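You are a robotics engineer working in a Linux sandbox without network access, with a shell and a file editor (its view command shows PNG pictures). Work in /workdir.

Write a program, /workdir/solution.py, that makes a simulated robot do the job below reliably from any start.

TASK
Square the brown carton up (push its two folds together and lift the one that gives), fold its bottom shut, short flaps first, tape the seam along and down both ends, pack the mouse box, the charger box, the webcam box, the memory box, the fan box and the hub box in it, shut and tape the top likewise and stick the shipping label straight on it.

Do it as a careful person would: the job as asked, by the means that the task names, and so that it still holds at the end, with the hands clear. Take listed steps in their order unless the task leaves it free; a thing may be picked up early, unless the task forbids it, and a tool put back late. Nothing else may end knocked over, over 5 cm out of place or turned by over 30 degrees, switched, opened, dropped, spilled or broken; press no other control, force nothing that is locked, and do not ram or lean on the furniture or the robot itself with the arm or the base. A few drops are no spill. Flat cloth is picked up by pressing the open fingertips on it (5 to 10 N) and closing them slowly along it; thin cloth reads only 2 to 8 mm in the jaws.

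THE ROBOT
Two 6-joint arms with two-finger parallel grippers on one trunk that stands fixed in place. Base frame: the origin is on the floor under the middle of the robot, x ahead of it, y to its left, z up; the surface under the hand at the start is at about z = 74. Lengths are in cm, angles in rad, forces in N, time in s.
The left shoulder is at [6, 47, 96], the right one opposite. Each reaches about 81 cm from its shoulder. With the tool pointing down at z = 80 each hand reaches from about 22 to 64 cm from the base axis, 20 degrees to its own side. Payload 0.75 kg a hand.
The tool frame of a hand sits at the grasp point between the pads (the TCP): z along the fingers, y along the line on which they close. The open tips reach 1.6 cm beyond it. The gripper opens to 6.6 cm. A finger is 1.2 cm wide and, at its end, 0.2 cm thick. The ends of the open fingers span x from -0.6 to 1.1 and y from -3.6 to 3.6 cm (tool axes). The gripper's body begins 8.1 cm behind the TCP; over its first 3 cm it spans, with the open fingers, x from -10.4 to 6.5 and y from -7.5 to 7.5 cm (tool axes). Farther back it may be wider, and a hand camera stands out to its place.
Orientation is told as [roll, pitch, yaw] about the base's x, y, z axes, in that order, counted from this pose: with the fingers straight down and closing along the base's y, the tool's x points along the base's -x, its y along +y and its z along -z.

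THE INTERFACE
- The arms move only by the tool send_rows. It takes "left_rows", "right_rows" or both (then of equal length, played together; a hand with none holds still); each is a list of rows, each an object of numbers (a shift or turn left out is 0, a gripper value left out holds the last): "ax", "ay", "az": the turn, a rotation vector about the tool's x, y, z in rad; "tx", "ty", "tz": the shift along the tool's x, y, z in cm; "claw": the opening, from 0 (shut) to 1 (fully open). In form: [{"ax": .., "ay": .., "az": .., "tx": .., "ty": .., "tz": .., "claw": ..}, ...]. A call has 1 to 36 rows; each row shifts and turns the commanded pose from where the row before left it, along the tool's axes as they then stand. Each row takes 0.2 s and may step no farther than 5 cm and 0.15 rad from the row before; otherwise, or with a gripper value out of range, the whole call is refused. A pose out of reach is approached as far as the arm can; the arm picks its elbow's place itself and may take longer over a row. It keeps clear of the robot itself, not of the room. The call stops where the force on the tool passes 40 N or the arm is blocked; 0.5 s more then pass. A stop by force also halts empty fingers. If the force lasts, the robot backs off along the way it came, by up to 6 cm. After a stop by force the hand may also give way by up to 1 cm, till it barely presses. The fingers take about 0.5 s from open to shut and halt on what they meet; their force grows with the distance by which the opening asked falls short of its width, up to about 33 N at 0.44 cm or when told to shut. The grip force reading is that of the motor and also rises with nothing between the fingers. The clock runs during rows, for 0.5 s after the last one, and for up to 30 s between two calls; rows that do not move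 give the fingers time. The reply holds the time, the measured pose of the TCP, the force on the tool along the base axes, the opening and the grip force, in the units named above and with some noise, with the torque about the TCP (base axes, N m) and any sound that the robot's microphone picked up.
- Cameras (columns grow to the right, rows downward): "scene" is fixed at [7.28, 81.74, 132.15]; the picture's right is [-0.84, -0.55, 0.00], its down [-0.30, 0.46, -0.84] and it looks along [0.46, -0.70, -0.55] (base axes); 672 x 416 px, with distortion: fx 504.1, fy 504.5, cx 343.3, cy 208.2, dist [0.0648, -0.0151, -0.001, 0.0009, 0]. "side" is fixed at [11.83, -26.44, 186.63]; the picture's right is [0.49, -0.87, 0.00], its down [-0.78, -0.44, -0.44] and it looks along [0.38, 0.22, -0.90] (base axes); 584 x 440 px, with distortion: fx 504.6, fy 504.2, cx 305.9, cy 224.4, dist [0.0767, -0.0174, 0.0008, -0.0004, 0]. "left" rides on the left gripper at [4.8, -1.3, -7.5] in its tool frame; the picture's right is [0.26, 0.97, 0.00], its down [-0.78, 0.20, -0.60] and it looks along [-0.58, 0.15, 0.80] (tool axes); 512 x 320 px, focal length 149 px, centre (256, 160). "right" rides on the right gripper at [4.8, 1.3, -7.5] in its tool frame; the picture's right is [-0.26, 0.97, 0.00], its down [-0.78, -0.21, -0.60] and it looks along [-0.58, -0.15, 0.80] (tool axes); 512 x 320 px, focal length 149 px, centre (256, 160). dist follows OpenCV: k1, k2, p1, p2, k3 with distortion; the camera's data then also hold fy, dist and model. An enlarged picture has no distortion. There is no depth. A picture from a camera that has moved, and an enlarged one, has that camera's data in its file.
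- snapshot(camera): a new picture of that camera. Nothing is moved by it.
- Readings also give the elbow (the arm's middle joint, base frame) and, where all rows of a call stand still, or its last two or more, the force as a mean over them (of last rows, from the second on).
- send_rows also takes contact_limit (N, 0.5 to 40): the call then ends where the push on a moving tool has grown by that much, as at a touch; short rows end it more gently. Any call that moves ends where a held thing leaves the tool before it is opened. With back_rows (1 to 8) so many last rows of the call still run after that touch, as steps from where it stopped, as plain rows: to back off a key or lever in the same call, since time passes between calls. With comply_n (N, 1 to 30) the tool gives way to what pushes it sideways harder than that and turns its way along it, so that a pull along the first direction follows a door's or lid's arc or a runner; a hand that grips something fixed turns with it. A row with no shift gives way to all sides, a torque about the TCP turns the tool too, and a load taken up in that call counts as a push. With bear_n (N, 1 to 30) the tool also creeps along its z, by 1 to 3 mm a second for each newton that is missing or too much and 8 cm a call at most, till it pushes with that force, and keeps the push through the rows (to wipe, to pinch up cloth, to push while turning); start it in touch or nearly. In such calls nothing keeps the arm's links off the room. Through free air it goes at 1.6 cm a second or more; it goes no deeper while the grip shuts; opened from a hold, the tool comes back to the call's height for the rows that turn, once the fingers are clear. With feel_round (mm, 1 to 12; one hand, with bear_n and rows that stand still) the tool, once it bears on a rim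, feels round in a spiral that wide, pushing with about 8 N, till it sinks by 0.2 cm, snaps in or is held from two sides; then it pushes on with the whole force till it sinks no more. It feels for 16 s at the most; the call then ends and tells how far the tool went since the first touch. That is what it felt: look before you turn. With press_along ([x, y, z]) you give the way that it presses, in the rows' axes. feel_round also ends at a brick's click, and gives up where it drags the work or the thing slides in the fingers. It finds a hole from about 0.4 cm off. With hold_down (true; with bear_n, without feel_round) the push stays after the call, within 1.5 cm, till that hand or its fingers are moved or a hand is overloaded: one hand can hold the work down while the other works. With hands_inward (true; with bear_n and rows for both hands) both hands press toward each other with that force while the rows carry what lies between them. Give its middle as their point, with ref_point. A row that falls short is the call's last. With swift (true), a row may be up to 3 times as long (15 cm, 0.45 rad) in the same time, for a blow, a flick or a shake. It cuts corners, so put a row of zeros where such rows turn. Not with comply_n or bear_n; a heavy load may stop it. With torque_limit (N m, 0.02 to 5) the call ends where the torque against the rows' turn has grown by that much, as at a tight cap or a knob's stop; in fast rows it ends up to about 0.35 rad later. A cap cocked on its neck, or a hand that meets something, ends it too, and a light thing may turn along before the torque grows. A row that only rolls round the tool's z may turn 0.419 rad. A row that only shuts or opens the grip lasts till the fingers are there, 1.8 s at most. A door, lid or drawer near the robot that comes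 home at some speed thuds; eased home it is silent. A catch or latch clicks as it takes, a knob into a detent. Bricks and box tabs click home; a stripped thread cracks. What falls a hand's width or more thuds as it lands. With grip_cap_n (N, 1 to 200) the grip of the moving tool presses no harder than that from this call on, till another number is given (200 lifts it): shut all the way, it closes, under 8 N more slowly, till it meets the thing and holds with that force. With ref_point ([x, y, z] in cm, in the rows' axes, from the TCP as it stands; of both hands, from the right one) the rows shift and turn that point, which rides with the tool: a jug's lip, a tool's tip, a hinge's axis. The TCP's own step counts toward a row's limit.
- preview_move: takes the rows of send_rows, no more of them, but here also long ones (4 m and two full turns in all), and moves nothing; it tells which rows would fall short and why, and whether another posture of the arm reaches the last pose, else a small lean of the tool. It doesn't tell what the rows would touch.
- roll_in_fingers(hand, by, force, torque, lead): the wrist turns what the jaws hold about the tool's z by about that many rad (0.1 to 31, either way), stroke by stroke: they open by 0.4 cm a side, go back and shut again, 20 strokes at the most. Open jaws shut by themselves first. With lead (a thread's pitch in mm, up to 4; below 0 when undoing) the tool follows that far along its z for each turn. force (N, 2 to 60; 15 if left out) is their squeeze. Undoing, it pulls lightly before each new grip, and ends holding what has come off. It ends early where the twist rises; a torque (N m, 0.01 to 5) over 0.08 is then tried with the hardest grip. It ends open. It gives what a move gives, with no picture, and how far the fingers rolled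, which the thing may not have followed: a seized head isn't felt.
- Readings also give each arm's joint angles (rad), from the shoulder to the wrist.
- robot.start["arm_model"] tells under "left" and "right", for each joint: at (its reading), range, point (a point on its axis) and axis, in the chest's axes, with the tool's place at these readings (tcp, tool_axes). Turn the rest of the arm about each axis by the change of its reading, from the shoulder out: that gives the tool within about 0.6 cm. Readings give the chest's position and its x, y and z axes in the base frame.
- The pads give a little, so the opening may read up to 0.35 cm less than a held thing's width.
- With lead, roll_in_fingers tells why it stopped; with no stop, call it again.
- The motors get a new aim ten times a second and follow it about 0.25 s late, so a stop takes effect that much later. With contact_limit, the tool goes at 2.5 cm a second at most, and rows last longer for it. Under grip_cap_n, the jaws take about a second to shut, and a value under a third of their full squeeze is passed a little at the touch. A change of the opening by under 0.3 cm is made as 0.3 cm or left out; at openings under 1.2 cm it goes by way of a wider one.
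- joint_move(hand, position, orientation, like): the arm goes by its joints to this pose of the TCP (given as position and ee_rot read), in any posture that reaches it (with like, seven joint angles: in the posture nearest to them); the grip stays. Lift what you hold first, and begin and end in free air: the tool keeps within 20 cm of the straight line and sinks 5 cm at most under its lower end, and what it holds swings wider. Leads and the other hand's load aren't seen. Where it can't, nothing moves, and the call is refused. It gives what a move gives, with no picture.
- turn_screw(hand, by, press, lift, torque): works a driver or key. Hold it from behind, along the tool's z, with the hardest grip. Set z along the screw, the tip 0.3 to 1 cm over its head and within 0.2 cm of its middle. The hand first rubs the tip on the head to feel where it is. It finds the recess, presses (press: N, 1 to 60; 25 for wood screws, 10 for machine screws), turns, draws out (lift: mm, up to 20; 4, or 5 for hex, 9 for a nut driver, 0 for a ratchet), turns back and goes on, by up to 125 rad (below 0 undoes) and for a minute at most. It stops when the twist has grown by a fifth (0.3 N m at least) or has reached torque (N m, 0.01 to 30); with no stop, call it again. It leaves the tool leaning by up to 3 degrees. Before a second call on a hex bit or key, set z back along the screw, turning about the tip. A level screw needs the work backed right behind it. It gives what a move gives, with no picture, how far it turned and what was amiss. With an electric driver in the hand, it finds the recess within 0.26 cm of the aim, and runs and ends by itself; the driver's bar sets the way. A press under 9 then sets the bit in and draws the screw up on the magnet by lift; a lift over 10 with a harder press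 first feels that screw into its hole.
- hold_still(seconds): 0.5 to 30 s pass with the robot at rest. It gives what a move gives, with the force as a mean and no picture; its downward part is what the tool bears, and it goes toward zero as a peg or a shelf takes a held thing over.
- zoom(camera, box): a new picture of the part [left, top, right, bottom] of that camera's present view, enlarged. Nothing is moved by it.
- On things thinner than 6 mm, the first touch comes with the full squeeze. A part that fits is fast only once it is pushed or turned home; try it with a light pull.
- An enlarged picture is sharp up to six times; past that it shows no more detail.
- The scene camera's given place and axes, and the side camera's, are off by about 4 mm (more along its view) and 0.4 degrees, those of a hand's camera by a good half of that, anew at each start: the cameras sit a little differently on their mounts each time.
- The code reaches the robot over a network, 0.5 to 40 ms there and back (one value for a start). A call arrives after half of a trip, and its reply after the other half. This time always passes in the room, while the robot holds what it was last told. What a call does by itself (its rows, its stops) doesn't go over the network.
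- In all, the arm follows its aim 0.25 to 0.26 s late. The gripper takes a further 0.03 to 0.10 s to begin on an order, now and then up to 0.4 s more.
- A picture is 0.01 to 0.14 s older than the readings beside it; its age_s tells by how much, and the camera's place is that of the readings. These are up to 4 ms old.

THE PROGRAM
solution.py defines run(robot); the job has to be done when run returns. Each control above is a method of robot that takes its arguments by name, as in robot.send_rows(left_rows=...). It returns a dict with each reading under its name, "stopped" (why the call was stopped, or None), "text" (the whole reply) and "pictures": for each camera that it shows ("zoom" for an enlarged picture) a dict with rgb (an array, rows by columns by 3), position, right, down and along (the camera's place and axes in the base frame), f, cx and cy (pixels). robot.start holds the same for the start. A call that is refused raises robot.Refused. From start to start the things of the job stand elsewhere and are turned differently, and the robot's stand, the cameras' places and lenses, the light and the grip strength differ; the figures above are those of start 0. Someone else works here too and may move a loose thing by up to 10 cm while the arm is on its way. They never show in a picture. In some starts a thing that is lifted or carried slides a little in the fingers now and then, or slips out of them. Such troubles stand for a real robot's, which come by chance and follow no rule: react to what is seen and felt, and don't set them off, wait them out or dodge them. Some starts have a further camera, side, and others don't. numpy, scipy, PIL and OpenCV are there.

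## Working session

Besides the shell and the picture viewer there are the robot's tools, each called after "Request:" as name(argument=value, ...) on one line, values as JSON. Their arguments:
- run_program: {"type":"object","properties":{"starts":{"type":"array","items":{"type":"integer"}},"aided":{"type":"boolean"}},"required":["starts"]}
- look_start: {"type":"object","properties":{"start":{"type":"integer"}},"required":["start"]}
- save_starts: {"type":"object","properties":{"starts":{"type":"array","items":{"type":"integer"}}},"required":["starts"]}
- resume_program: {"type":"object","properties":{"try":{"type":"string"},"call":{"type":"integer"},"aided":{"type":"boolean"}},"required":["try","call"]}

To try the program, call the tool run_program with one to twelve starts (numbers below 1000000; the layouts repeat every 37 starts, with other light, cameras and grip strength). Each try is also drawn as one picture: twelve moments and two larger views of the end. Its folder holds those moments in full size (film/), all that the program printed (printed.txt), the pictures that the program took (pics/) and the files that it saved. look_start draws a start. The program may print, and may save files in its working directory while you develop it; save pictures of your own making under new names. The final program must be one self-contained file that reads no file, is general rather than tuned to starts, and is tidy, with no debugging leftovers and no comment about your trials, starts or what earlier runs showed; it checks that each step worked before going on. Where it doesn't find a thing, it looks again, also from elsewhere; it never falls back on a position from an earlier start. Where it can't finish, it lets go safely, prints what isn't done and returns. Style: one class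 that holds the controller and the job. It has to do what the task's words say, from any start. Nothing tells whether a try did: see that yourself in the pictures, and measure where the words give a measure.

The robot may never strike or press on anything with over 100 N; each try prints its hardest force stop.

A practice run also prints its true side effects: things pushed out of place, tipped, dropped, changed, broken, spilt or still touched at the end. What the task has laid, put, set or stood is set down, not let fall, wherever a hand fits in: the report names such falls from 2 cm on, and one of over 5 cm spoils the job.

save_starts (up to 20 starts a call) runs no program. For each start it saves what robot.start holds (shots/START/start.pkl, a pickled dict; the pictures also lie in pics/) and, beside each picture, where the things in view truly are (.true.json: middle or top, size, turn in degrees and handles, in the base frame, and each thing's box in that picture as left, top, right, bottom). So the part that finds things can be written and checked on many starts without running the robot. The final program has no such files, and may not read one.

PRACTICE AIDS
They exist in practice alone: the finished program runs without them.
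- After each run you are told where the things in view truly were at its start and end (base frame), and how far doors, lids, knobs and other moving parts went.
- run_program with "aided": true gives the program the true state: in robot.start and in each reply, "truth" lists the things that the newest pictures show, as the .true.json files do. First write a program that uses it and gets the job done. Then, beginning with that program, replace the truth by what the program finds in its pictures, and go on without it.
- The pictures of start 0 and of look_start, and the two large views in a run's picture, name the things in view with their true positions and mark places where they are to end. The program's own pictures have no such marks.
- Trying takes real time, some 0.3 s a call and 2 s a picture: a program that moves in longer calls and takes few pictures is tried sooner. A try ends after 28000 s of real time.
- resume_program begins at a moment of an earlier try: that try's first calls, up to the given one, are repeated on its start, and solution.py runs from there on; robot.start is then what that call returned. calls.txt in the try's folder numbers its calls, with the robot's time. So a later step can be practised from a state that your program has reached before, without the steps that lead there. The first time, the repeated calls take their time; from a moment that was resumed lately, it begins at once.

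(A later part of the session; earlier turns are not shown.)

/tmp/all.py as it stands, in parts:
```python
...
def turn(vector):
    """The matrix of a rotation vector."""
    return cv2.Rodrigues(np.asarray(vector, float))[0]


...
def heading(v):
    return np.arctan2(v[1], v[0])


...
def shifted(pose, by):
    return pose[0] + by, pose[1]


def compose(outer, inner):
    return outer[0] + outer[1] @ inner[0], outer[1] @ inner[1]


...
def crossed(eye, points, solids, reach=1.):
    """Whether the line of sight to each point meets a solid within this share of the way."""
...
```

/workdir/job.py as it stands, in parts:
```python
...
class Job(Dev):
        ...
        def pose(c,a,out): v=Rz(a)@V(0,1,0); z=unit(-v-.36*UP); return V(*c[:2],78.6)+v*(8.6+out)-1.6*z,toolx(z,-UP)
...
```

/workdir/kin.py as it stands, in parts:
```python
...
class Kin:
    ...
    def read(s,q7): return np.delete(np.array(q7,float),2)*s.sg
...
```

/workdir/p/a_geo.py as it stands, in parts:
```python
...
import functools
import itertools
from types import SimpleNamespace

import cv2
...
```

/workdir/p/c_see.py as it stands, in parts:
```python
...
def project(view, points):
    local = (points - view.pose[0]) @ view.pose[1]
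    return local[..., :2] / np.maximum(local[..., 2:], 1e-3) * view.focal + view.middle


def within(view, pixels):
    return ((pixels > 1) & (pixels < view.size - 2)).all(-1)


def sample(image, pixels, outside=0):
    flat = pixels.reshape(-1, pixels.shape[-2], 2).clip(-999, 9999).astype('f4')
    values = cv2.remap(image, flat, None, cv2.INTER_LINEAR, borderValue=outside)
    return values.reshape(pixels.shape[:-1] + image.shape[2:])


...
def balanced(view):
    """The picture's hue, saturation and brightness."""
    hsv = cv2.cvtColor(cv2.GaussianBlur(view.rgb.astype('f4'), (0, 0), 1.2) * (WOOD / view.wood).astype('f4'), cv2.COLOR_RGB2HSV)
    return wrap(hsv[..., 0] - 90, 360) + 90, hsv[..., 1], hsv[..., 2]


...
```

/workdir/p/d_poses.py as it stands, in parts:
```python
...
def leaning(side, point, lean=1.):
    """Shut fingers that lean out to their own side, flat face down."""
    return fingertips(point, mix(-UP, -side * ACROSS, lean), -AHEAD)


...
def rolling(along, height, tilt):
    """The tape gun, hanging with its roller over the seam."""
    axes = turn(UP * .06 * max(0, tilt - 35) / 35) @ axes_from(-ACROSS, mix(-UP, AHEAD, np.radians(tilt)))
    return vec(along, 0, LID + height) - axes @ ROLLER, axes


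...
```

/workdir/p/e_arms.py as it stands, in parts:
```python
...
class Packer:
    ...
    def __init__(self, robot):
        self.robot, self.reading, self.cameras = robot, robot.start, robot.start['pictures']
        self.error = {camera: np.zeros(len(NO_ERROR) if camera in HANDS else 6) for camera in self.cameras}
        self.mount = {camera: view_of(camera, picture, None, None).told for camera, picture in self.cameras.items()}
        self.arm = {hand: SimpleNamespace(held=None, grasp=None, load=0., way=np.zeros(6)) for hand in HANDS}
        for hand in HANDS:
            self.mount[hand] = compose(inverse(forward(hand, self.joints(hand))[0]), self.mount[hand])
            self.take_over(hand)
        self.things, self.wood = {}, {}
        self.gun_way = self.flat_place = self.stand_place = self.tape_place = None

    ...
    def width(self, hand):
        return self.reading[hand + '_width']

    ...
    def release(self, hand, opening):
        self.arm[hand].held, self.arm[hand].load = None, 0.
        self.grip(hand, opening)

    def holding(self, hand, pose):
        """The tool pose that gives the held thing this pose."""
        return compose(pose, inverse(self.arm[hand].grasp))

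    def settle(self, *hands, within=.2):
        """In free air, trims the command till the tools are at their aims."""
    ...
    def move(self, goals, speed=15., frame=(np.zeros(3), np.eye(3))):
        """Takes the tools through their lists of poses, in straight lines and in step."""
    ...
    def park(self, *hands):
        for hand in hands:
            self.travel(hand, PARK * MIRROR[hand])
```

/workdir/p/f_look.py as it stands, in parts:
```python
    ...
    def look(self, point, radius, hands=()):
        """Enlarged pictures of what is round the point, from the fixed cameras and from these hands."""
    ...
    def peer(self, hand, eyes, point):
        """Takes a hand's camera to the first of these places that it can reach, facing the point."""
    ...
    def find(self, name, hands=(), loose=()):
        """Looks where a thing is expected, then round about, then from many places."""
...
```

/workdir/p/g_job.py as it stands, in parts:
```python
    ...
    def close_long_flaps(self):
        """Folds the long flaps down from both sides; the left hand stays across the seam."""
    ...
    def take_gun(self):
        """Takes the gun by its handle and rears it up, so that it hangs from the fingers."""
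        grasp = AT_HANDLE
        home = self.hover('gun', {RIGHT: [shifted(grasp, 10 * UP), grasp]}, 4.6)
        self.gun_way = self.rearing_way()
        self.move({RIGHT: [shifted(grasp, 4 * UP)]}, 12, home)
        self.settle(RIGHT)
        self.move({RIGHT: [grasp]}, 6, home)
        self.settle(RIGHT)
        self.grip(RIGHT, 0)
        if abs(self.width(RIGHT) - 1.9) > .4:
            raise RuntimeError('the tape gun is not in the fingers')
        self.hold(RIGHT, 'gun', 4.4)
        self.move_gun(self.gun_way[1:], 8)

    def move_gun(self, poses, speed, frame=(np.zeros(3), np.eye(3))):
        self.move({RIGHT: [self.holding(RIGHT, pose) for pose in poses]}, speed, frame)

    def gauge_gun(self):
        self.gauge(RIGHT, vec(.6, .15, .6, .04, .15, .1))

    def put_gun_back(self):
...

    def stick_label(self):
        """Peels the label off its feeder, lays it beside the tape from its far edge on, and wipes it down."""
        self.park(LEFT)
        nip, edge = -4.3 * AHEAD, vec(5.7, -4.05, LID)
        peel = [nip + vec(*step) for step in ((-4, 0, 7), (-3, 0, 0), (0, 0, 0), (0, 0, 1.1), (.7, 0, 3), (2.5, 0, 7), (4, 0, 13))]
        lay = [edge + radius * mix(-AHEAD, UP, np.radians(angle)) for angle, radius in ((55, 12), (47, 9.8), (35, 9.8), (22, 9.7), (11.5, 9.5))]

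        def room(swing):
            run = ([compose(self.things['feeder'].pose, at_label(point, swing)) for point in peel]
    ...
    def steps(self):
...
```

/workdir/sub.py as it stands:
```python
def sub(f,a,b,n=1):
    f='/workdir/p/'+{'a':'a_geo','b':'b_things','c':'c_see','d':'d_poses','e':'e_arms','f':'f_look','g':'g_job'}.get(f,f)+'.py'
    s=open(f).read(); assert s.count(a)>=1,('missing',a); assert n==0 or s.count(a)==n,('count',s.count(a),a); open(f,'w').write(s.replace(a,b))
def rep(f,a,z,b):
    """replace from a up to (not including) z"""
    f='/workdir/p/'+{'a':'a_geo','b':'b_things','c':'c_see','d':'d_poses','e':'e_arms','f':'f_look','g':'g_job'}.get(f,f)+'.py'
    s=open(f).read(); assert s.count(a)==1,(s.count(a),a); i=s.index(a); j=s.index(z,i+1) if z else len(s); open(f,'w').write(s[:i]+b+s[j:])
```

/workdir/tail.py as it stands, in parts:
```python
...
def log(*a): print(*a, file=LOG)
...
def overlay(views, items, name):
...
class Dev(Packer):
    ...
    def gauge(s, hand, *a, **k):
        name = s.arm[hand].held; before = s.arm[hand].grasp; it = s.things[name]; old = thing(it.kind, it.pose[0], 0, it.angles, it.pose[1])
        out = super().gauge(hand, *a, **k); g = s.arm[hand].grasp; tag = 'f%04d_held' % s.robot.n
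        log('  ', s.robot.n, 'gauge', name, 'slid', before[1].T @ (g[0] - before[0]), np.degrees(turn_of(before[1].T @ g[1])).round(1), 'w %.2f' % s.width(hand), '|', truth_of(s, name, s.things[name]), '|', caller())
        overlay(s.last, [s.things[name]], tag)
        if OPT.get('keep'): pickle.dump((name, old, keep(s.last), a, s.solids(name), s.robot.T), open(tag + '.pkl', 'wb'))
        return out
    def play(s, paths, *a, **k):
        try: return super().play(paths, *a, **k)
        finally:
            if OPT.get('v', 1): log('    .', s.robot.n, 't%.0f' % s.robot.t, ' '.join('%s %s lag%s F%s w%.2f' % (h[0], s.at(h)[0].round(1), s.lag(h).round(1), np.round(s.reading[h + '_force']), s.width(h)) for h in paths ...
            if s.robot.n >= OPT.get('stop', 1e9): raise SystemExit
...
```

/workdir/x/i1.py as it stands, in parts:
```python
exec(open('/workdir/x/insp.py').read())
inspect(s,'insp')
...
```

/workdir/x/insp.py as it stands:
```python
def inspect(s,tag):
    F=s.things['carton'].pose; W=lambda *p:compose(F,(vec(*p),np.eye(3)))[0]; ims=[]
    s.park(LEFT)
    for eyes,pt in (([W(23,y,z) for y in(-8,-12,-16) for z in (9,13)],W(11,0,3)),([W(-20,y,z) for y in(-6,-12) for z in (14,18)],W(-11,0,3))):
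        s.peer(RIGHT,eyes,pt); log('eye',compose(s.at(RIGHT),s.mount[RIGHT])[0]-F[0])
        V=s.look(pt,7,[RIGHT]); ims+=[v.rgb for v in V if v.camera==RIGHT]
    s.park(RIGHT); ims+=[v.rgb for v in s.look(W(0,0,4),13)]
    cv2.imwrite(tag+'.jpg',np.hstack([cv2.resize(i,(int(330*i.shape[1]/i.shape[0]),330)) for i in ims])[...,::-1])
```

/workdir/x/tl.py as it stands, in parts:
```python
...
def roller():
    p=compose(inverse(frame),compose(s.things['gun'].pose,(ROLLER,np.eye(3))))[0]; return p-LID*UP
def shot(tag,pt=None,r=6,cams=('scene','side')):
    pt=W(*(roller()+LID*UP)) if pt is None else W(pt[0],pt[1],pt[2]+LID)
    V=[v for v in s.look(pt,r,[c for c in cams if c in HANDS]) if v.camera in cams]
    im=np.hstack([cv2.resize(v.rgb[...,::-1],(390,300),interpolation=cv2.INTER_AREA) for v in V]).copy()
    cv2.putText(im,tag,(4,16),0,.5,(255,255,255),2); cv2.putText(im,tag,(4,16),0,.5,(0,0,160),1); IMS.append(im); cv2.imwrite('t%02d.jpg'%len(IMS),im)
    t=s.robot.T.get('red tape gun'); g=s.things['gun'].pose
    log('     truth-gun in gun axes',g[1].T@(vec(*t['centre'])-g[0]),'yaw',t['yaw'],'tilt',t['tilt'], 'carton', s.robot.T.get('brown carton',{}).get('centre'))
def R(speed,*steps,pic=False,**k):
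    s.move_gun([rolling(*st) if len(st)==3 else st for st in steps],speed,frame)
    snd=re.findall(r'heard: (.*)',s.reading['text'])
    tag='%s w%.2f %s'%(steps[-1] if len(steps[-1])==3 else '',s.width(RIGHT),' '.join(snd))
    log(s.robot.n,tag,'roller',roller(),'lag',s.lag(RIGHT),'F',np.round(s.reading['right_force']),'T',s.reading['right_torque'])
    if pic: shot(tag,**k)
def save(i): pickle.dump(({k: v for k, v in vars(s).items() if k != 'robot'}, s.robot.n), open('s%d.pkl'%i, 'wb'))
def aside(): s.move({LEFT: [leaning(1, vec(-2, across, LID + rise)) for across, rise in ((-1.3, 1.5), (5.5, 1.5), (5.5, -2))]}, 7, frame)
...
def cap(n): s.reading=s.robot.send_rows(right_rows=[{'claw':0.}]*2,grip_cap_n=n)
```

```bash
cd /workdir && cat >> x/tl.py <<'E'
GL=s.take_gun.__func__.__globals__
def setgrasp(p,x=-4.8,z=0): GL['AT_HANDLE']=vec(x,-1.7,z),turn(-ACROSS*np.radians(p))@DOWNWARD
def hoverg():
    global frame
    s.move_gun([rolling(13.,3,14)],10,frame); s.gauge_gun(); frame=s.find('carton').pose
    s.move_gun([rolling(13.,3,14)],10,frame); s.settle(RIGHT)
E
cat > x/g1.py <<'E'
s.close_long_flaps()
exec(open('/workdir/x/tl.py').read())
save(97)
setgrasp(30)
s.take_gun(); hoverg(); save(98)
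R(6,(13.3,-3.5,6),pic=1)
for st in ((12,-3.5,5),(11,-3.5,4),(10.3,-3,3),(9.6,-2.3,2),(8.9,-1.6,1),(8.2,-.9,0)): R(4,st)
shot('wall')
R(4,(12.5,-.2,10)); R(4,(12.5,2.7,14),(10,2.7,10),pic=1,pt=(10,0,0))
V=s.look(s.at(RIGHT)[0],5,[RIGHT]); IMS.append(0); cv2.imwrite('t%02d.jpg'%len(IMS),np.hstack([cv2.resize(v.rgb[...,::-1],(390,300)) for v in V[1:]]))
raise SystemExit
E
./build run=072_start7 from=5 pre=g1 v=0
```

```text
resume 072_start7 call 263
```

Request:
resume_program(try="072_start7", call=263, aided=true)

```text
start 7: the program ran to its end; ended at 527 s after 53 calls; force stops 0; side effects: parcel front bottom is still touched; parcel gun is still touched; parcel back bottom is still touched; picture: runs/078_start7/film.png
truly, at the start (base frame, cm): brown carton middle [38.3, 10.3, 74.2], turned -70.0 degrees; mouse box middle [47.7, 34.4, 75.9], turned -76.0 degrees; brown carton inside top [34.1, 8.8, 82.3], turned -70.0 degrees; charger box middle [32.4, 45.8, 75.7], turned 35.0 degrees; webcam box middle [61.7, 29.8, 76.3], turned -133.0 degrees; memory box middle [44.0, 44.7, 75.0], turned -122.0 degrees; fan box middle [53.6, 48.4, 75.2], turned -87.0 degrees; hub box middle [60.6, 19.7, 75.2], turned -98.0 degrees; shipping label middle [61.9, -39.9, 81.5], turned -82.0 degrees; brown carton front bottom flap middle [29.7, 7.3, 74.2], turned to 0.0 degrees (shut 90.0, open 0.0); brown carton left bottom flap middle [29.1, 10.2, 74.8], turned to 0.0 degrees (shut 90.0, open 0.0); brown carton back bottom flap middle [35.1, -7.8, 75.1], turned to 0.0 degrees (shut 90.0, open 0.0); brown carton left wall middle [37.3, 13.1, 74.8], turned to 2.0 degrees (shut 90.0, open 0.0); brown carton right bottom flap middle [36.4, -10.5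, 74.5], turned to -0.0 degrees (shut 90.0, open 0.0); brown carton back wall middle [43.7, -4.8, 75.1], turned to 178.0 degrees (shut 90.0, open 0.0); brown carton right wall middle [44.7, -7.6, 74.5], turned to 2.0 degrees (shut 90.0, open 0.0)
truly, at the end (base frame, cm): brown carton middle [38.1, -14.2, 87.1], turned 0.0 degrees; mouse box middle [34.6, 58.7, 75.9], turned -60.0 degrees; brown carton inside top [38.2, -6.1, 91.6], turned 0.0 degrees; charger box middle [32.4, 45.8, 75.7], turned 35.0 degrees; webcam box middle [56.9, 58.6, 76.3], turned 30.0 degrees; memory box middle [44.0, 44.7, 75.0], turned -122.0 degrees; fan box middle [53.6, 48.4, 75.2], turned -87.0 degrees; hub box middle [44.9, 60.2, 75.2], turned 8.0 degrees; shipping label middle [61.9, -39.9, 81.5], turned -82.0 degrees; brown carton front bottom flap middle [38.2, -10.2, 92.2], turned to 90.3 degrees (shut 90.0, open 0.0); brown carton back bottom flap middle [38.3, -1.9, 92.3], turned to 88.3 degrees (shut 90.0, open 0.0); brown carton left bottom flap middle [31.1, -6.0, 91.8], turned to 90.0 degrees (shut 90.0, open 0.0); red tape gun middle [50.6, -5.7, 109.3], turned 8.0 degrees; brown carton right bottom flap middle [45.4, -6.1, 91.8], turned to 90.0 degrees (shut 90.0, open 0.0); brown carton back wall middle [38.4, 2.1, 87.1], turned to 90.5 degrees (shut 90.0, open 0.0); brown carton left wall middle [27.1, -6.0, 87.1], turned to 89.5 degrees (shut 90.0, open 0.0)
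truly, parts that move: brown carton front bottom flap turns from 90 (shut) to 0 (open) degrees: 0 at the start, 0 to 90.3 on the way, 90.3 at the end; brown carton left bottom flap turns from 90 (shut) to 0 (open) degrees: 0 at the start, 0 to 90 on the way, 90 at the end; brown carton back bottom flap turns from 90 (shut) to 0 (open) degrees: 0 at the start, -0.1 to 88.3 on the way, 88.3 at the end; brown carton left wall turns from 90 (shut) to 0 (open) degrees: 2 at the start, 2 to 89.6 on the way, 89.5 at the end; brown carton right bottom flap turns from 90 (shut) to 0 (open) degrees: -0 at the start, -0 to 90 on the way, 90 at the end; brown carton back wall turns from 90 (shut) to 0 (open) degrees: 178 at the start, 90.4 to 178 on the way, 90.5 at the end; brown carton right wall turns from 90 (shut) to 0 (open) degrees: 2 at the start, 2 to 89.6 on the way, 89.5 at the end; brown carton front top flap turns from 90 (shut) to 0 (open) degrees: 1.1 at the start, 1.1 to 1.1 on the way, 1.1 at the end
```

```bash
cd /workdir && T=1 ./tl
```

```text
 269 spot carton tube [37.98 -6. 87.1 ] yaw 0.2 [2. 86. 94. 0. 0.] q0.86 c0.55 moved 0.2 | err [-0.13 0.16 0. ] 0.2 bab=-0 baw=92 frb=0 leb=85 lew=88 rib=86 riw=88 | hove
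 279 spot carton tube [38.05 -5.99 87.1 ] yaw -0.2 [1. 90. 90. 88. 89.] q0.90 c0.59 moved 0.1 | err [-0.17 0.06 0. ] -0.2 bab=88 baw=90 frb=90 leb=90 lew=90 rib=90 riw=90
 283 spot gun gun [40.8 -31.02 76.9 ] yaw 0.2 q0.93 c0.78 moved 0.0 | err [-0.1 0.18 0. ] 0.2 tilt 0 | hover:1089 take_gun:1576 <module>:5
 292 gauge gun slid [0.07 -0.02 0.02] [-0.9 1.9 0. ] w 2.18 | err [-0.13 -0.13 -0.07] 3.7 tilt 91 | gauge_gun:1592 hoverg:28 <module>:5
 294 spot carton tube [38.06 -5.98 87.1 ] yaw -0.3 [1. 90. 90. 88. 89.] q0.95 c0.68 moved 0.0 | err [-0.16 0.07 0. ] -0.3 bab=88 baw=90 frb=90 leb=90 lew=90 rib=90 | hove
299 (13.3, -3.5, 6) w2.18 roller [13.4 0. -2.9] lag [-0.06 -0.08 0.61] F [-11. -5. -8.] T [-0.01, 0.02, -0.09]
 truth-gun in gun axes [0.18 -0. -0.02] yaw -7.0 tilt 89 carton [38.1, -14.2, 87.1]
302 (12, -3.5, 5) w2.18 roller [12.63 -0.1 -3.84] lag [0.35 0.01 -0.32] F [12. 6. -2.] T [-0.06, -0.35, -0.07]
303 (11, -3.5, 4) w2.20 roller [12.05 -0.37 -3.72] lag [0.52 -0.23 -0.18] F [14. 4. -2.] T [-0.13, -0.5, 0.06]
304 (10.3, -3, 3) w2.24 roller [11.61 -0.35 -2.97] lag [0.48 -0.27 0.11] F [5. 0. -8.] T [0.15, -0.69, -0.15]
305 (9.6, -2.3, 2) w2.26 rip roller [11.03 -0.45 -2.63] lag [0.59 -0.31 -0.24] F [5. 1. -9.] T [0.1, -0.72, -0.18]
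306 (8.9, -1.6, 1) w2.32 roller [10.45 -0.56 -1.86] lag [0.69 -0.42 -0.15] F [4. 0. -8.] T [0.09, -0.76, -0.16]
307 (8.2, -0.9, 0) w2.36 rip roller [9.88 -0.73 -1.3 ] lag [0.74 -0.45 -0.27] F [7. 0. -8.] T [0.02, -0.76, -0.1]
 truth-gun in gun axes [-0.04 0.72 -0.15] yaw -2.0 tilt 90 carton [38.1, -14.2, 87.1]
310 (12.5, -0.2, 10) w2.18 roller [12.37 0.02 -0.53] lag [0.04 0.1 -0.33] F [9. 4. -3.] T [-0.01, 0.21, 0.13]
311 (10, 2.7, 10) w2.18 roller [9.82 0.09 2.49] lag [-0.08 0.09 -0.21] F [8. 5. -2.] T [-0.03, 0.06, -0.08]
 truth-gun in gun axes [0.45 0.05 -0.25] yaw 8.0 tilt 92 carton [38.1, -14.2, 87.1]
stopped as asked
END call 316 t 527 real 42
```

View /workdir/v/m.png

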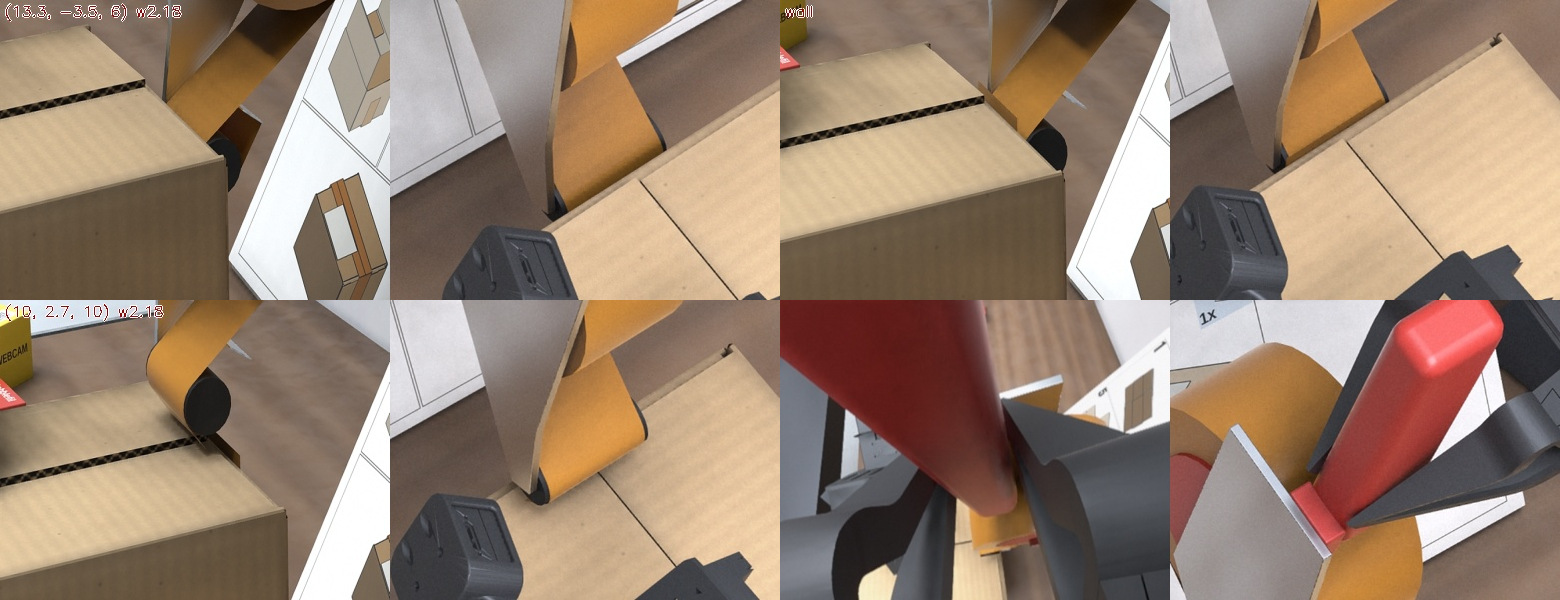

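```bash
cd /workdir && cat >> x/tl.py <<'E'
def RT(speed,*steps,pic=False,**k):
    s.move({RIGHT:[compose(s.holding(RIGHT,rolling(*st[:3])),(0*UP,turn(-UP*np.radians(st[3])))) for st in steps]},speed,frame)
    snd=re.findall(r'heard: (.*)',s.reading['text'])
    tag='%s w%.2f %s'%(steps[-1],s.width(RIGHT),' '.join(snd))
    log(s.robot.n,tag,'lag',s.lag(RIGHT),'F',np.round(s.reading['right_force']),'Ty',s.reading['right_torque'][1],'g',s.reading['right_finger_force'])
    if pic: shot(tag,**k)
def relength():
    d=roller()[2]-1.2; a=s.arm[RIGHT]; a.grasp=compose(a.grasp,(d*AHEAD,np.eye(3))); log('slide',d)
E
cat > x/e3.py <<'E'
exec(open('/workdir/x/tl.py').read())
cap(19); s.gauge_gun()
RT(6,(13.3,-4.2,5,0)); RT(4,(11.9,-4.2,5,0))
for tw in (10,18,26,32): RT(6,(11.9-tw/60,-4.2,5,-tw))
shot('tw',pt=(11,0,0))
for h in (-3.5,-2.8,-2.1,-1.4,-.8): RT(3,(11.35,h,5,-32))
shot('up',pt=(11,0,8),r=14)
RT(8,(12.6,-.8,5,0)); R(4,(12.6,2.9,10),(10,2.9,10),pic=1,pt=(10,0,0))
R(2.5,(10,0,10)); relength(); R(3,(5,-.5,10)); aside(); R(4,(-10.6,-.5,10)); relength()
R(2.5,(-11,1.5,10),(-14,1.5,15))
R(8,(-14,.5,35),(-13.5,-1,62),pic=1)
RT(4,(-11.9,-1,62,0))
for tw in (10,18,26,32): RT(6,(-11.9+tw/60,-1,62,tw),pic=tw>20,pt=(-12,0,-2))
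for h in (-1.7,-2.4,-3.1,-3.8,-4.5): RT(3,(-11.35,h,62,32))
shot('down',pt=(-12,0,-2))
RT(6,(-14,-4.5,62,10)); RT(6,(-16,-3,35,10),(-17,9,20,10),pic=1,pt=(-12,0,-2))
s.move({LEFT: [leaning(1, vec(-2, 16, LID + 8))]}, 15, frame)
s.move_gun([shifted(rolling(0, 9, 10), -16 * ACROSS)], 12, frame); shot('back',r=12); save(98)
s.put_gun_back()
exec(open('/workdir/x/insp.py').read()); inspect(s,'t20')
raise SystemExit
E
./build run=074_start7 from=99 pre=e3 v=0
```

```text
resume 074_start7 call 302
```

Request:
resume_program(try="074_start7", call=302, aided=true)

```text
start 7: the program ran to its end; ended at 558 s after 38 calls; force stops 0; side effects: parcel back bottom is still touched; parcel gun is still touched; picture: runs/079_start7/film.png
truly, at the start (base frame, cm): brown carton middle [38.3, 10.3, 74.2], turned -70.0 degrees; mouse box middle [47.7, 34.4, 75.9], turned -76.0 degrees; brown carton inside top [34.1, 8.8, 82.3], turned -70.0 degrees; charger box middle [32.4, 45.8, 75.7], turned 35.0 degrees; webcam box middle [61.7, 29.8, 76.3], turned -133.0 degrees; memory box middle [44.0, 44.7, 75.0], turned -122.0 degrees; fan box middle [53.6, 48.4, 75.2], turned -87.0 degrees; hub box middle [60.6, 19.7, 75.2], turned -98.0 degrees; shipping label middle [61.9, -39.9, 81.5], turned -82.0 degrees; brown carton front bottom flap middle [29.7, 7.3, 74.2], turned to 0.0 degrees (shut 90.0, open 0.0); brown carton left bottom flap middle [29.1, 10.2, 74.8], turned to 0.0 degrees (shut 90.0, open 0.0); brown carton back bottom flap middle [35.1, -7.8, 75.1], turned to 0.0 degrees (shut 90.0, open 0.0); brown carton left wall middle [37.3, 13.1, 74.8], turned to 2.0 degrees (shut 90.0, open 0.0); brown carton right bottom flap middle [36.4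, -10.5, 74.5], turned to -0.0 degrees (shut 90.0, open 0.0); brown carton back wall middle [43.7, -4.8, 75.1], turned to 178.0 degrees (shut 90.0, open 0.0); brown carton right wall middle [44.7, -7.6, 74.5], turned to 2.0 degrees (shut 90.0, open 0.0)
truly, at the end (base frame, cm): brown carton middle [39.9, -14.0, 87.1], turned 5.0 degrees; mouse box middle [34.6, 58.7, 75.9], turned -60.0 degrees; brown carton inside top [39.2, -5.9, 91.6], turned 5.0 degrees; charger box middle [32.4, 45.8, 75.7], turned 35.0 degrees; webcam box middle [56.9, 58.6, 76.3], turned 30.0 degrees; memory box middle [44.0, 44.7, 75.0], turned -122.0 degrees; fan box middle [53.6, 48.4, 75.2], turned -87.0 degrees; hub box middle [44.9, 60.2, 75.2], turned 8.0 degrees; shipping label middle [61.9, -39.9, 81.5], turned -82.0 degrees; brown carton back bottom flap middle [39.0, -1.8, 92.2], turned to 90.2 degrees (shut 90.0, open 0.0); brown carton back wall middle [38.7, 2.3, 87.1], turned to 90.6 degrees (shut 90.0, open 0.0); brown carton left bottom flap middle [32.2, -6.5, 91.8], turned to 90.0 degrees (shut 90.0, open 0.0); red tape gun middle [16.6, -6.1, 102.5], turned 4.0 degrees; brown carton right bottom flap middle [46.4, -5.2, 91.8], turned to 90.0 degrees (shut 90.0, open 0.0); brown carton front bottom flap middle [39.6, -10.0, 92.2], turned to 90.3 degrees (shut 90.0, open 0.0); brown carton left wall middle [28.2, -6.8, 87.1], turned to 89.4 degrees (shut 90.0, open 0.0)
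truly, parts that move: brown carton front bottom flap turns from 90 (shut) to 0 (open) degrees: 0 at the start, 0 to 90.3 on the way, 90.3 at the end; brown carton left bottom flap turns from 90 (shut) to 0 (open) degrees: 0 at the start, 0 to 90 on the way, 90 at the end; brown carton back bottom flap turns from 90 (shut) to 0 (open) degrees: 0 at the start, 0 to 90.2 on the way, 90.2 at the end; brown carton left wall turns from 90 (shut) to 0 (open) degrees: 2 at the start, 2 to 89.4 on the way, 89.4 at the end; brown carton right bottom flap turns from 90 (shut) to 0 (open) degrees: -0 at the start, -0 to 90.1 on the way, 90 at the end; brown carton back wall turns from 90 (shut) to 0 (open) degrees: 178 at the start, 90.6 to 178 on the way, 90.6 at the end; brown carton right wall turns from 90 (shut) to 0 (open) degrees: 2 at the start, 2 to 2 on the way, 2 at the end
```

```bash
cd /workdir && sed -i 's/^I=\[cv2.imread(f) for f in F\];/I=[cv2.imread(f) for f in F]; I=[j for i in I for j in ([i] if i.shape[1]<800 else [cv2.resize(k,(780,300)) for k in np.array_split(i,2,1)])];/' tm; T=1 ./tl
```

```text
 306 gauge gun slid [0.71 -0.09 -0.07] [0.1 0.9 -0.2] w 2.18 | err [-0.15 -0. -0.02] 1.7 tilt 91 | gauge_gun:1592 <module>:2 <module>:74
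307 (13.3, -4.2, 5, 0) w2.18 lag [0.06 -0.13 0.22] F [1. 0. -1.] Ty 0.11 g 22.6
308 (11.9, -4.2, 5, 0) w2.18 lag [0.31 -0.1 -0.41] F [12. 4. -5.] Ty -0.26 g 22.9
309 (11.733333333333334, -4.2, 5, -10) w2.36 rip lag [0.5 -0.22 -0.31] F [10. 3. -6.] Ty -0.62 g 22.3
310 (11.6, -4.2, 5, -18) w2.58 lag [0.56 -0.26 -0.13] F [13. 4. -6.] Ty -0.86 g 23.1
311 (11.466666666666667, -4.2, 5, -26) w2.86 lag [0.62 -0.43 -0.04] F [14. 4. -6.] Ty -1.19 g 22.9
312 (11.366666666666667, -4.2, 5, -32) w3.04 lag [0.86 -0.52 -0.02] F [17. 5. -7.] Ty -1.63 g 23.1
 truth-gun in gun axes [-0.85 2.71 0.1 ] yaw -3.0 tilt 90 carton [37.7, -14.5, 87.1]
315 (11.35, -3.5, 5, -32) w3.04 lag [1.01 -0.55 -0.14] F [8. 0. -8.] Ty -1.49 g 22.5
316 (11.35, -2.8, 5, -32) w3.04 rip lag [0.93 -0.57 -0.26] F [8. 1. -8.] Ty -1.52 g 23.5
317 (11.35, -2.1, 5, -32) w3.04 lag [0.92 -0.56 -0.39] F [7. 0. -9.] Ty -1.54 g 23.6
318 (11.35, -1.4, 5, -32) w3.04 lag [0.91 -0.55 -0.33] F [8. -0. -9.] Ty -1.53 g 23.0
319 (11.35, -0.8, 5, -32) w3.04 rip lag [0.89 -0.56 -0.34] F [10. 0. -9.] Ty -1.48 g 23.4
 truth-gun in gun axes [-0.88 2.71 0.03] yaw -9.0 tilt 90 carton [37.7, -14.6, 87.1]
322 (12.6, -0.8, 5, 0) w2.18 lag [0.06 -0.26 0.37] F [-6. -3. -5.] Ty 0.13 g 18.5
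323 (10, 2.9, 10) w2.18 roller [9.85 -0.02 2.58] lag [0.16 -0.08 -0.32] F [9. 5. -3.] T [-0.05, 0.16, 0.15]
 truth-gun in gun axes [1.14 0.16 -0.2 ] yaw 12.0 tilt 92 carton [37.7, -14.5, 87.1]
326 (10, 0, 10) w2.18 rip roller [10. 0.88 2.18] lag [-0.16 -0.14 2.16] F [4. 2. 12.] T [-0.13, 0.17, -0.11]
slide 0.9837492210537111
327 (5, -0.5, 10) w2.18 rip roller [5.59 0.29 1.18] lag [0.05 -0.35 1.66] F [6. 3. 2.] T [0.05, -0.07, 0.15]
329 (-10.6, -0.5, 10) w2.18 rip, rip, rip roller [-9.93 0.49 1.11] lag [0.17 -0.39 1.58] F [6. 2. 5.] T [-0.01, -0.16, 0.13]
slide -0.09079503818425638
330 (-14, 1.5, 15) w2.18 roller [-14.22 0.01 1.48] lag [0.13 -0.19 0.01] F [5. 5. -4.] T [0.12, 0.19, 0.1]
331 (-13.5, -1, 62) w2.18 roller [-13.61 0.02 -1.06] lag [0.29 -0.15 0.44] F [0. -1. -1.] T [-0.19, 0.39, -0.03]
 truth-gun in gun axes [0.29 -0.06 -0.04] yaw 2.0 tilt 91 carton [37.7, -14.7, 87.1]
334 (-11.9, -1, 62, 0) w2.26 lag [0.09 -0.17 0.41] F [-3. -5. -3.] Ty 0.53 g 20.1
335 (-11.733333333333334, -1, 62, 10) w2.52 lag [-0.12 -0.11 0.47] F [-4. -4. -2.] Ty 0.87 g 23.1
336 (-11.6, -1, 62, 18) w2.76 rip lag [-0.36 -0.11 0.46] F [-7. -5. -3.] Ty 1.2 g 23.1
337 (-11.466666666666667, -1, 62, 26) w2.94 rip lag [-0.53 -0.07 0.28] F [-8. -4. -4.] Ty 1.68 g 22.8
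 truth-gun in gun axes [0.85 -3.01 -0.14] yaw 4.0 tilt 90 carton [38.8, -14.3, 87.1]
 STOPPED 340 stopped in row 2 (right hand): the arm was blocked; the commanded pose is now the measured one
ABORT the arm stopped short (stopped in row 2 (right hand): the arm was blocked; the commanded pose is now the measured one)
END call 340 t 558 real 31
```

View /workdir/v/m.png

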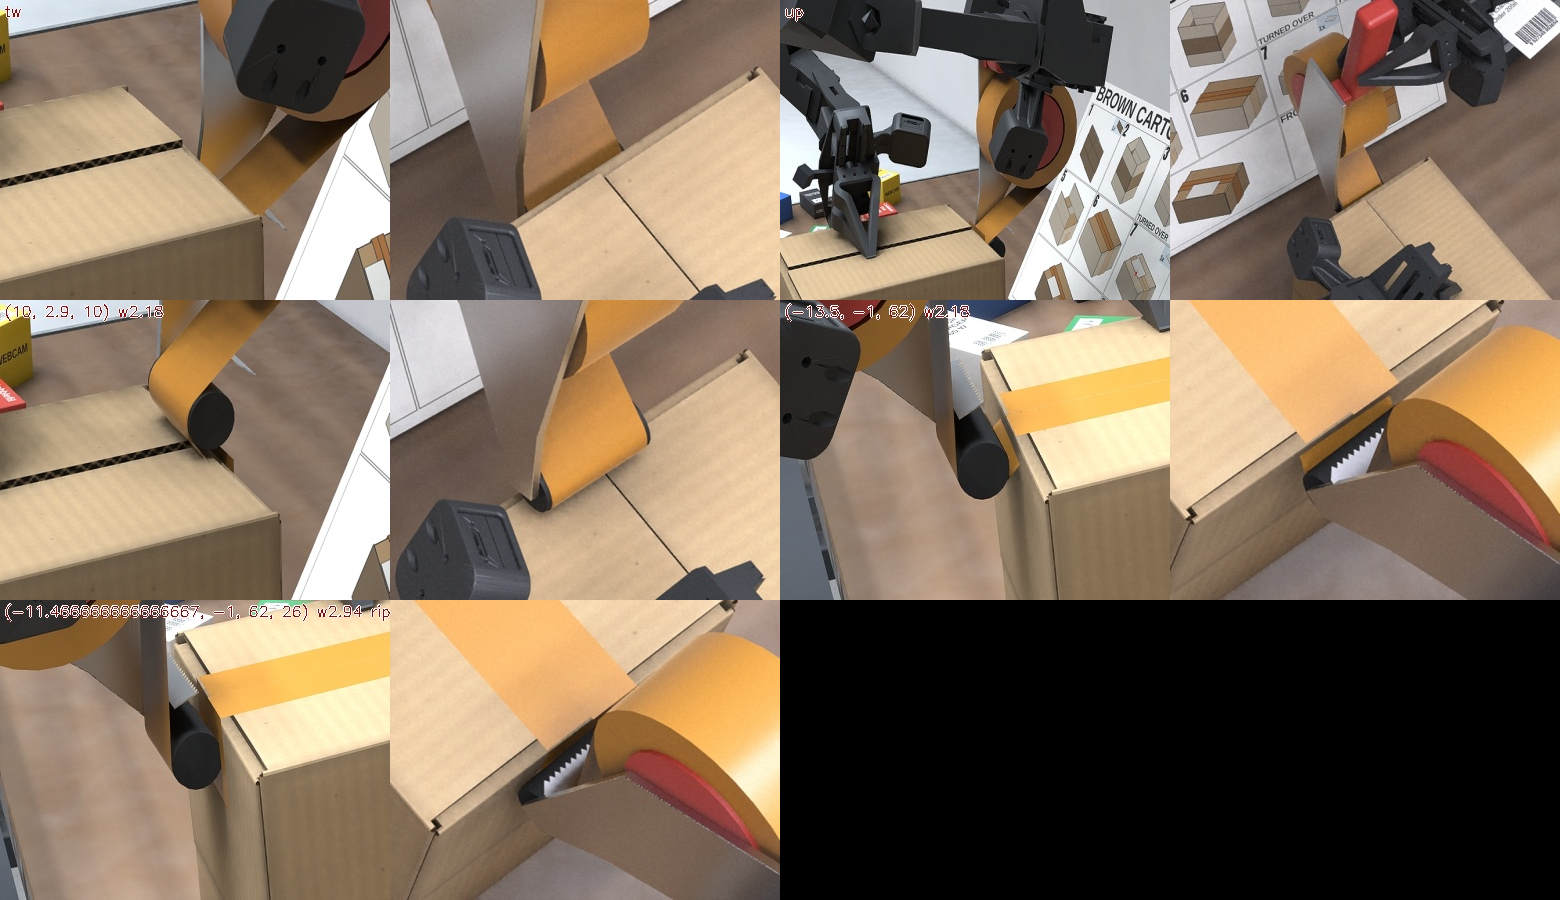

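```bash
cd /workdir
python3 - <<'E'
from sub import *
rep('g','    def gauge_gun(self):','    def stick_label(self):','''    def gauge_gun(self, side=-1):
        """Looks how the gun sits. It has twisted away from the end that it last pressed on, by as much as the jaws have opened."""
        arm = self.arm[RIGHT]
        twist = np.interp(self.width(RIGHT) - self.handle_width, (0, .23, .45, .7, 1.1), np.radians((0, 10, 17, 24, 32)))
        arm.grasp = compose((0 * UP, turn(UP * (-side * twist - heading(-arm.grasp[1][:, 0])))), arm.grasp)
        self.things['gun'].pose = compose(self.at(RIGHT), arm.grasp)
        self.gauge(RIGHT, vec(1, .15, .5, .04, .12, .04))

    def put_gun_back(self):
        self.move_gun(self.gun_way[-1:], 10)
        self.gauge_gun()
        self.move_gun(self.gun_way[::-1], 8)
        self.release(RIGHT, 4.6)
        self.things['gun'].pose = self.gun_way[0]
        self.move({RIGHT: [shifted(self.aim(RIGHT), 12 * UP)]})
        self.find('gun', [RIGHT])

    def roll(self, speed, *steps):
        self.move_gun([rolling(*step) for step in steps], speed, self.things['carton'].pose)

    def roller_height(self):
        return compose(self.things['gun'].pose, (ROLLER, np.eye(3)))[0][2] - self.things['carton'].pose[0][2] - LID

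    def feel_roller(self):
        """While the roller bears on the lid, learns how far the gun has slid through the fingers."""
        arm = self.arm[RIGHT]
        arm.grasp = compose(arm.grasp, ((self.roller_height() - 1.2) * AHEAD, np.eye(3)))

    def tape_end(self, side, tilt, torque):
        """Rolls the tape up the far end (side 1) or down the near one.

        A straight grip gives way before the roller presses enough, so the hand turns on till the handle jams in it.
        """
        heights = [-4.3, -1][::side]
        self.roll(6, (13.3 * side, heights[0] + .3, tilt))
        self.settle(RIGHT)
        free, inward = self.aim(RIGHT), -side * self.things['carton'].pose[1][:, 0]
        rest, twist = self.reading['right_torque'][1], 0
        for _ in range(3):
            rise = (self.aim(RIGHT)[0] - free[0]) * UP
            while (lacking := torque - side * (rest - self.reading['right_torque'][1])) > .06:
                twist += np.clip(.2 * lacking, .035, .15)
                if twist > .65:
                    raise RuntimeError('the roller finds no hold on the end of the carton')
                self.move({RIGHT: [compose(shifted(free, rise + (1.4 + twist) * inward), (0 * UP, turn(UP * side * twist)))]}, 5)
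            self.gauge_gun(side)
            for height in heights:
                way = height - self.roller_height()
                self.move({RIGHT: [shifted(self.aim(RIGHT), (way + np.clip(way, -.2, .2)) * UP)]}, 1.2)
            if len(re.findall(r'\\brip\\b', self.reading['text'])) >= 2:
                break
            heights, torque = [height + .3 * np.sign(height + 2.5) for height in heights], torque + .1
        out = shifted(free, (self.aim(RIGHT)[0] - free[0]) * UP)
        self.move({RIGHT: [out if side > 0 else (out[0] - 2 * inward, self.aim(RIGHT)[1])]}, 6)
        self.gauge_gun(side)

    def check_tape(self):
        """Makes sure that the seam and both ends are more orange than the card beside them."""
        frame, solids = self.things['carton'].pose, self.solids()
        path = np.array([(side * 11.4, 0, LID - down) for side in (1, -1) for down in (1.2, 2.7, 4.3)]
                        + [(along, 0, LID + .1) for along in np.arange(-9.9, 10, 1.8)])
        points = frame[0] + (path[:, None] + np.outer((-1.2, 1.2, -5, 5), ACROSS)) @ frame[1].T
        eyes = [frame[0] + frame[1] @ (23, across, height) for across in (-8, -12, -16) for height in (9, 13)]
        self.park(LEFT)
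        self.peer(RIGHT, eyes, points[1].mean(0))
        views = self.look(points[1].mean(0), 8, [RIGHT])
        self.park(RIGHT)
        excess = []
        for view in views + self.look(frame[0] + LID * UP, 14):
            pixels = project(view, points)
            hidden = crossed(view.pose[0], points.reshape(-1, 3), np.vstack([solids, view.hidden])).reshape(-1, 4)
            seen = (within(view, pixels) & ~hidden).all(1)
            excess.append(np.where(seen, sample(balanced(view)[1], pixels) @ (.5, .5, -.5, -.5), 0))
        if np.max(excess, 0).min() < .1:
            raise RuntimeError('the tape does not run all along the seam and down both ends')

    def tape_seam(self):
        """Runs the tape up the far end, along the seam and down the near end."""
        self.close_long_flaps()
        self.take_gun()
        self.roll(10, (13.3, 3, 10))
        self.gauge_gun()
        frame = self.find('carton').pose
        self.tape_end(1, 6, 1.1)
        self.roll(5, (13, 3, 10), (10, 3, 10))
        self.roll(2.5, (10, -.3, 10))
        self.feel_roller()
        self.roll(3, (10, -.6, 10), (5, -.6, 10))
        self.move({LEFT: [leaning(1, vec(-2, across, LID + rise)) for across, rise in ((-1.3, 1.5), (5.5, 1.5), (5.5, -2))]}, 7, frame)
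        self.roll(4, (-10.7, -.6, 10))
        self.feel_roller()
        self.roll(3, (-11, 1.5, 10), (-14, 1.5, 15))
        self.roll(8, (-14, .5, 35))
        self.tape_end(-1, 62, .85)
        self.roll(6, (-16, -2, 40), (-17, 9, 20))
        self.move({LEFT: [leaning(1, vec(-2, 16, LID + 8))]}, 15, frame)
        self.move_gun([shifted(rolling(0, 9, 10), -16 * ACROSS)], 12, frame)
        self.put_gun_back()
        self.find('carton')
        self.check_tape()

''')
sub('g',"""        if abs(self.width(RIGHT) - 1.9) > .4:
            raise RuntimeError('the tape gun is not in the fingers')
""","""        self.handle_width = self.width(RIGHT)
        if abs(self.handle_width - 2.1) > .3:
            raise RuntimeError('the tape gun is not in the fingers')
""")
sub('e',"self.gun_way = self.flat_place","self.gun_way = self.handle_width = self.flat_place")
sub('a',"import itertools\n","import itertools\nimport re\n")
E
python3 - <<'E'
s=open('/workdir/tail.py').read()
s=s.replace("w%.2f' % (h[0], s.at(h)[0].round(1), s.lag(h).round(1), np.round(s.reading[h + '_force']), s.width(h))","w%.2f%s' % (h[0], s.at(h)[0].round(1), s.lag(h).round(1), np.round(s.reading[h + '_force']), s.width(h), ' T%.2f h%.1f' % (s.reading[h + '_torque'][1], s.roller_height()) if s.arm[h].held == 'gun' else '')")
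s=s.replace("""    def play(s, paths""","""    def check_tape(s):
        views = []; look = s.look
        s.look = lambda *a, **k: (views.append(look(*a, **k)), views[-1])[1]
        def tracer(frame, ev, arg):
            if frame.f_code.co_name != 'check_tape': return None
            if ev == 'return' and 'excess' in frame.f_locals: log('   tape', np.max(frame.f_locals['excess'], 0))
            return tracer
        sys.settrace(tracer)
        try: super().check_tape()
        finally:
            sys.settrace(None); del s.look
            if len(views) > 1: overlay([v for v in views[0] if v.camera == RIGHT] + views[1], [], 'f%04d_tape' % s.robot.n)
    def play(s, paths""")
open('/workdir/tail.py','w').write(s)
E
python3 --version; ./build run=072_start7 from=5 to=6 tries=0
```

```text
Python 3.13.15
resume 072_start7 call 263
```

Request:
resume_program(try="072_start7", call=263, aided=true)

```text
start 7: the program ran to its end; ended at 570 s after 76 calls; force stops 0; side effects: parcel back bottom is still touched; parcel gun is still touched; picture: runs/080_start7/film.png
truly, at the start (base frame, cm): brown carton middle [38.3, 10.3, 74.2], turned -70.0 degrees; mouse box middle [47.7, 34.4, 75.9], turned -76.0 degrees; brown carton inside top [34.1, 8.8, 82.3], turned -70.0 degrees; charger box middle [32.4, 45.8, 75.7], turned 35.0 degrees; webcam box middle [61.7, 29.8, 76.3], turned -133.0 degrees; memory box middle [44.0, 44.7, 75.0], turned -122.0 degrees; fan box middle [53.6, 48.4, 75.2], turned -87.0 degrees; hub box middle [60.6, 19.7, 75.2], turned -98.0 degrees; shipping label middle [61.9, -39.9, 81.5], turned -82.0 degrees; brown carton front bottom flap middle [29.7, 7.3, 74.2], turned to 0.0 degrees (shut 90.0, open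 0.0); brown carton left bottom flap middle [29.1, 10.2, 74.8], turned to 0.0 degrees (shut 90.0, open 0.0); brown carton back bottom flap middle [35.1, -7.8, 75.1], turned to 0.0 degrees (shut 90.0, open 0.0); brown carton left wall middle [37.3, 13.1, 74.8], turned to 2.0 degrees (shut 90.0, open 0.0); brown carton right bottom flap middle [36.4, -10.5, 74.5], turned to -0.0 degrees (shut 90.0, open 0.0); brown carton back wall middle [43.7, -4.8, 75.1], turned to 178.0 degrees (shut 90.0, open 0.0); brown carton right wall middle [44.7, -7.6, 74.5], turned to 2.0 degrees (shut 90.0, open 0.0)
truly, at the end (base frame, cm): brown carton middle [38.3, -14.6, 87.1], turned 0.0 degrees; mouse box middle [34.6, 58.7, 75.9], turned -60.0 degrees; brown carton inside top [38.3, -6.4, 91.6], turned 0.0 degrees; charger box middle [32.4, 45.8, 75.7], turned 35.0 degrees; webcam box middle [56.9, 58.6, 76.3], turned 30.0 degrees; memory box middle [44.0, 44.7, 75.0], turned -122.0 degrees; fan box middle [53.6, 48.4, 75.2], turned -87.0 degrees; hub box middle [44.9, 60.2, 75.2], turned 8.0 degrees; shipping label middle [61.9, -39.9, 81.5], turned -82.0 degrees; brown carton back bottom flap middle [38.5, -2.3, 92.2], turned to 90.3 degrees (shut 90.0, open 0.0); brown carton back wall middle [38.5, 1.8, 87.1], turned to 90.6 degrees (shut 90.0, open 0.0); brown carton left bottom flap middle [31.3, -6.4, 91.8], turned to 90.0 degrees (shut 90.0, open 0.0); red tape gun middle [16.5, -6.5, 99.4], turned 0.0 degrees; brown carton front bottom flap middle [38.3, -10.5, 92.2], turned to 90.2 degrees (shut 90.0, open 0.0); brown carton right bottom flap middle [45.5, -6.3, 91.8], turned to 90.0 degrees (shut 90.0, open 0.0); brown carton left wall middle [27.2, -6.4, 87.1], turned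 to 89.4 degrees (shut 90.0, open 0.0)
truly, parts that move: brown carton front bottom flap turns from 90 (shut) to 0 (open) degrees: 0 at the start, 0 to 90.3 on the way, 90.2 at the end; brown carton left bottom flap turns from 90 (shut) to 0 (open) degrees: 0 at the start, 0 to 90 on the way, 90 at the end; brown carton back bottom flap turns from 90 (shut) to 0 (open) degrees: 0 at the start, -0.1 to 90.3 on the way, 90.3 at the end; brown carton left wall turns from 90 (shut) to 0 (open) degrees: 2 at the start, 2 to 89.4 on the way, 89.4 at the end; brown carton right bottom flap turns from 90 (shut) to 0 (open) degrees: -0 at the start, -0 to 90 on the way, 90 at the end; brown carton back wall turns from 90 (shut) to 0 (open) degrees: 178 at the start, 90.6 to 178 on the way, 90.6 at the end; brown carton right wall turns from 90 (shut) to 0 (open) degrees: 2 at the start, 2 to 89.4 on the way, 89.4 at the end; brown carton front top flap turns from 90 (shut) to 0 (open) degrees: 1.1 at the start, 1.1 to 1.1 on the way, 1.1 at the end
```

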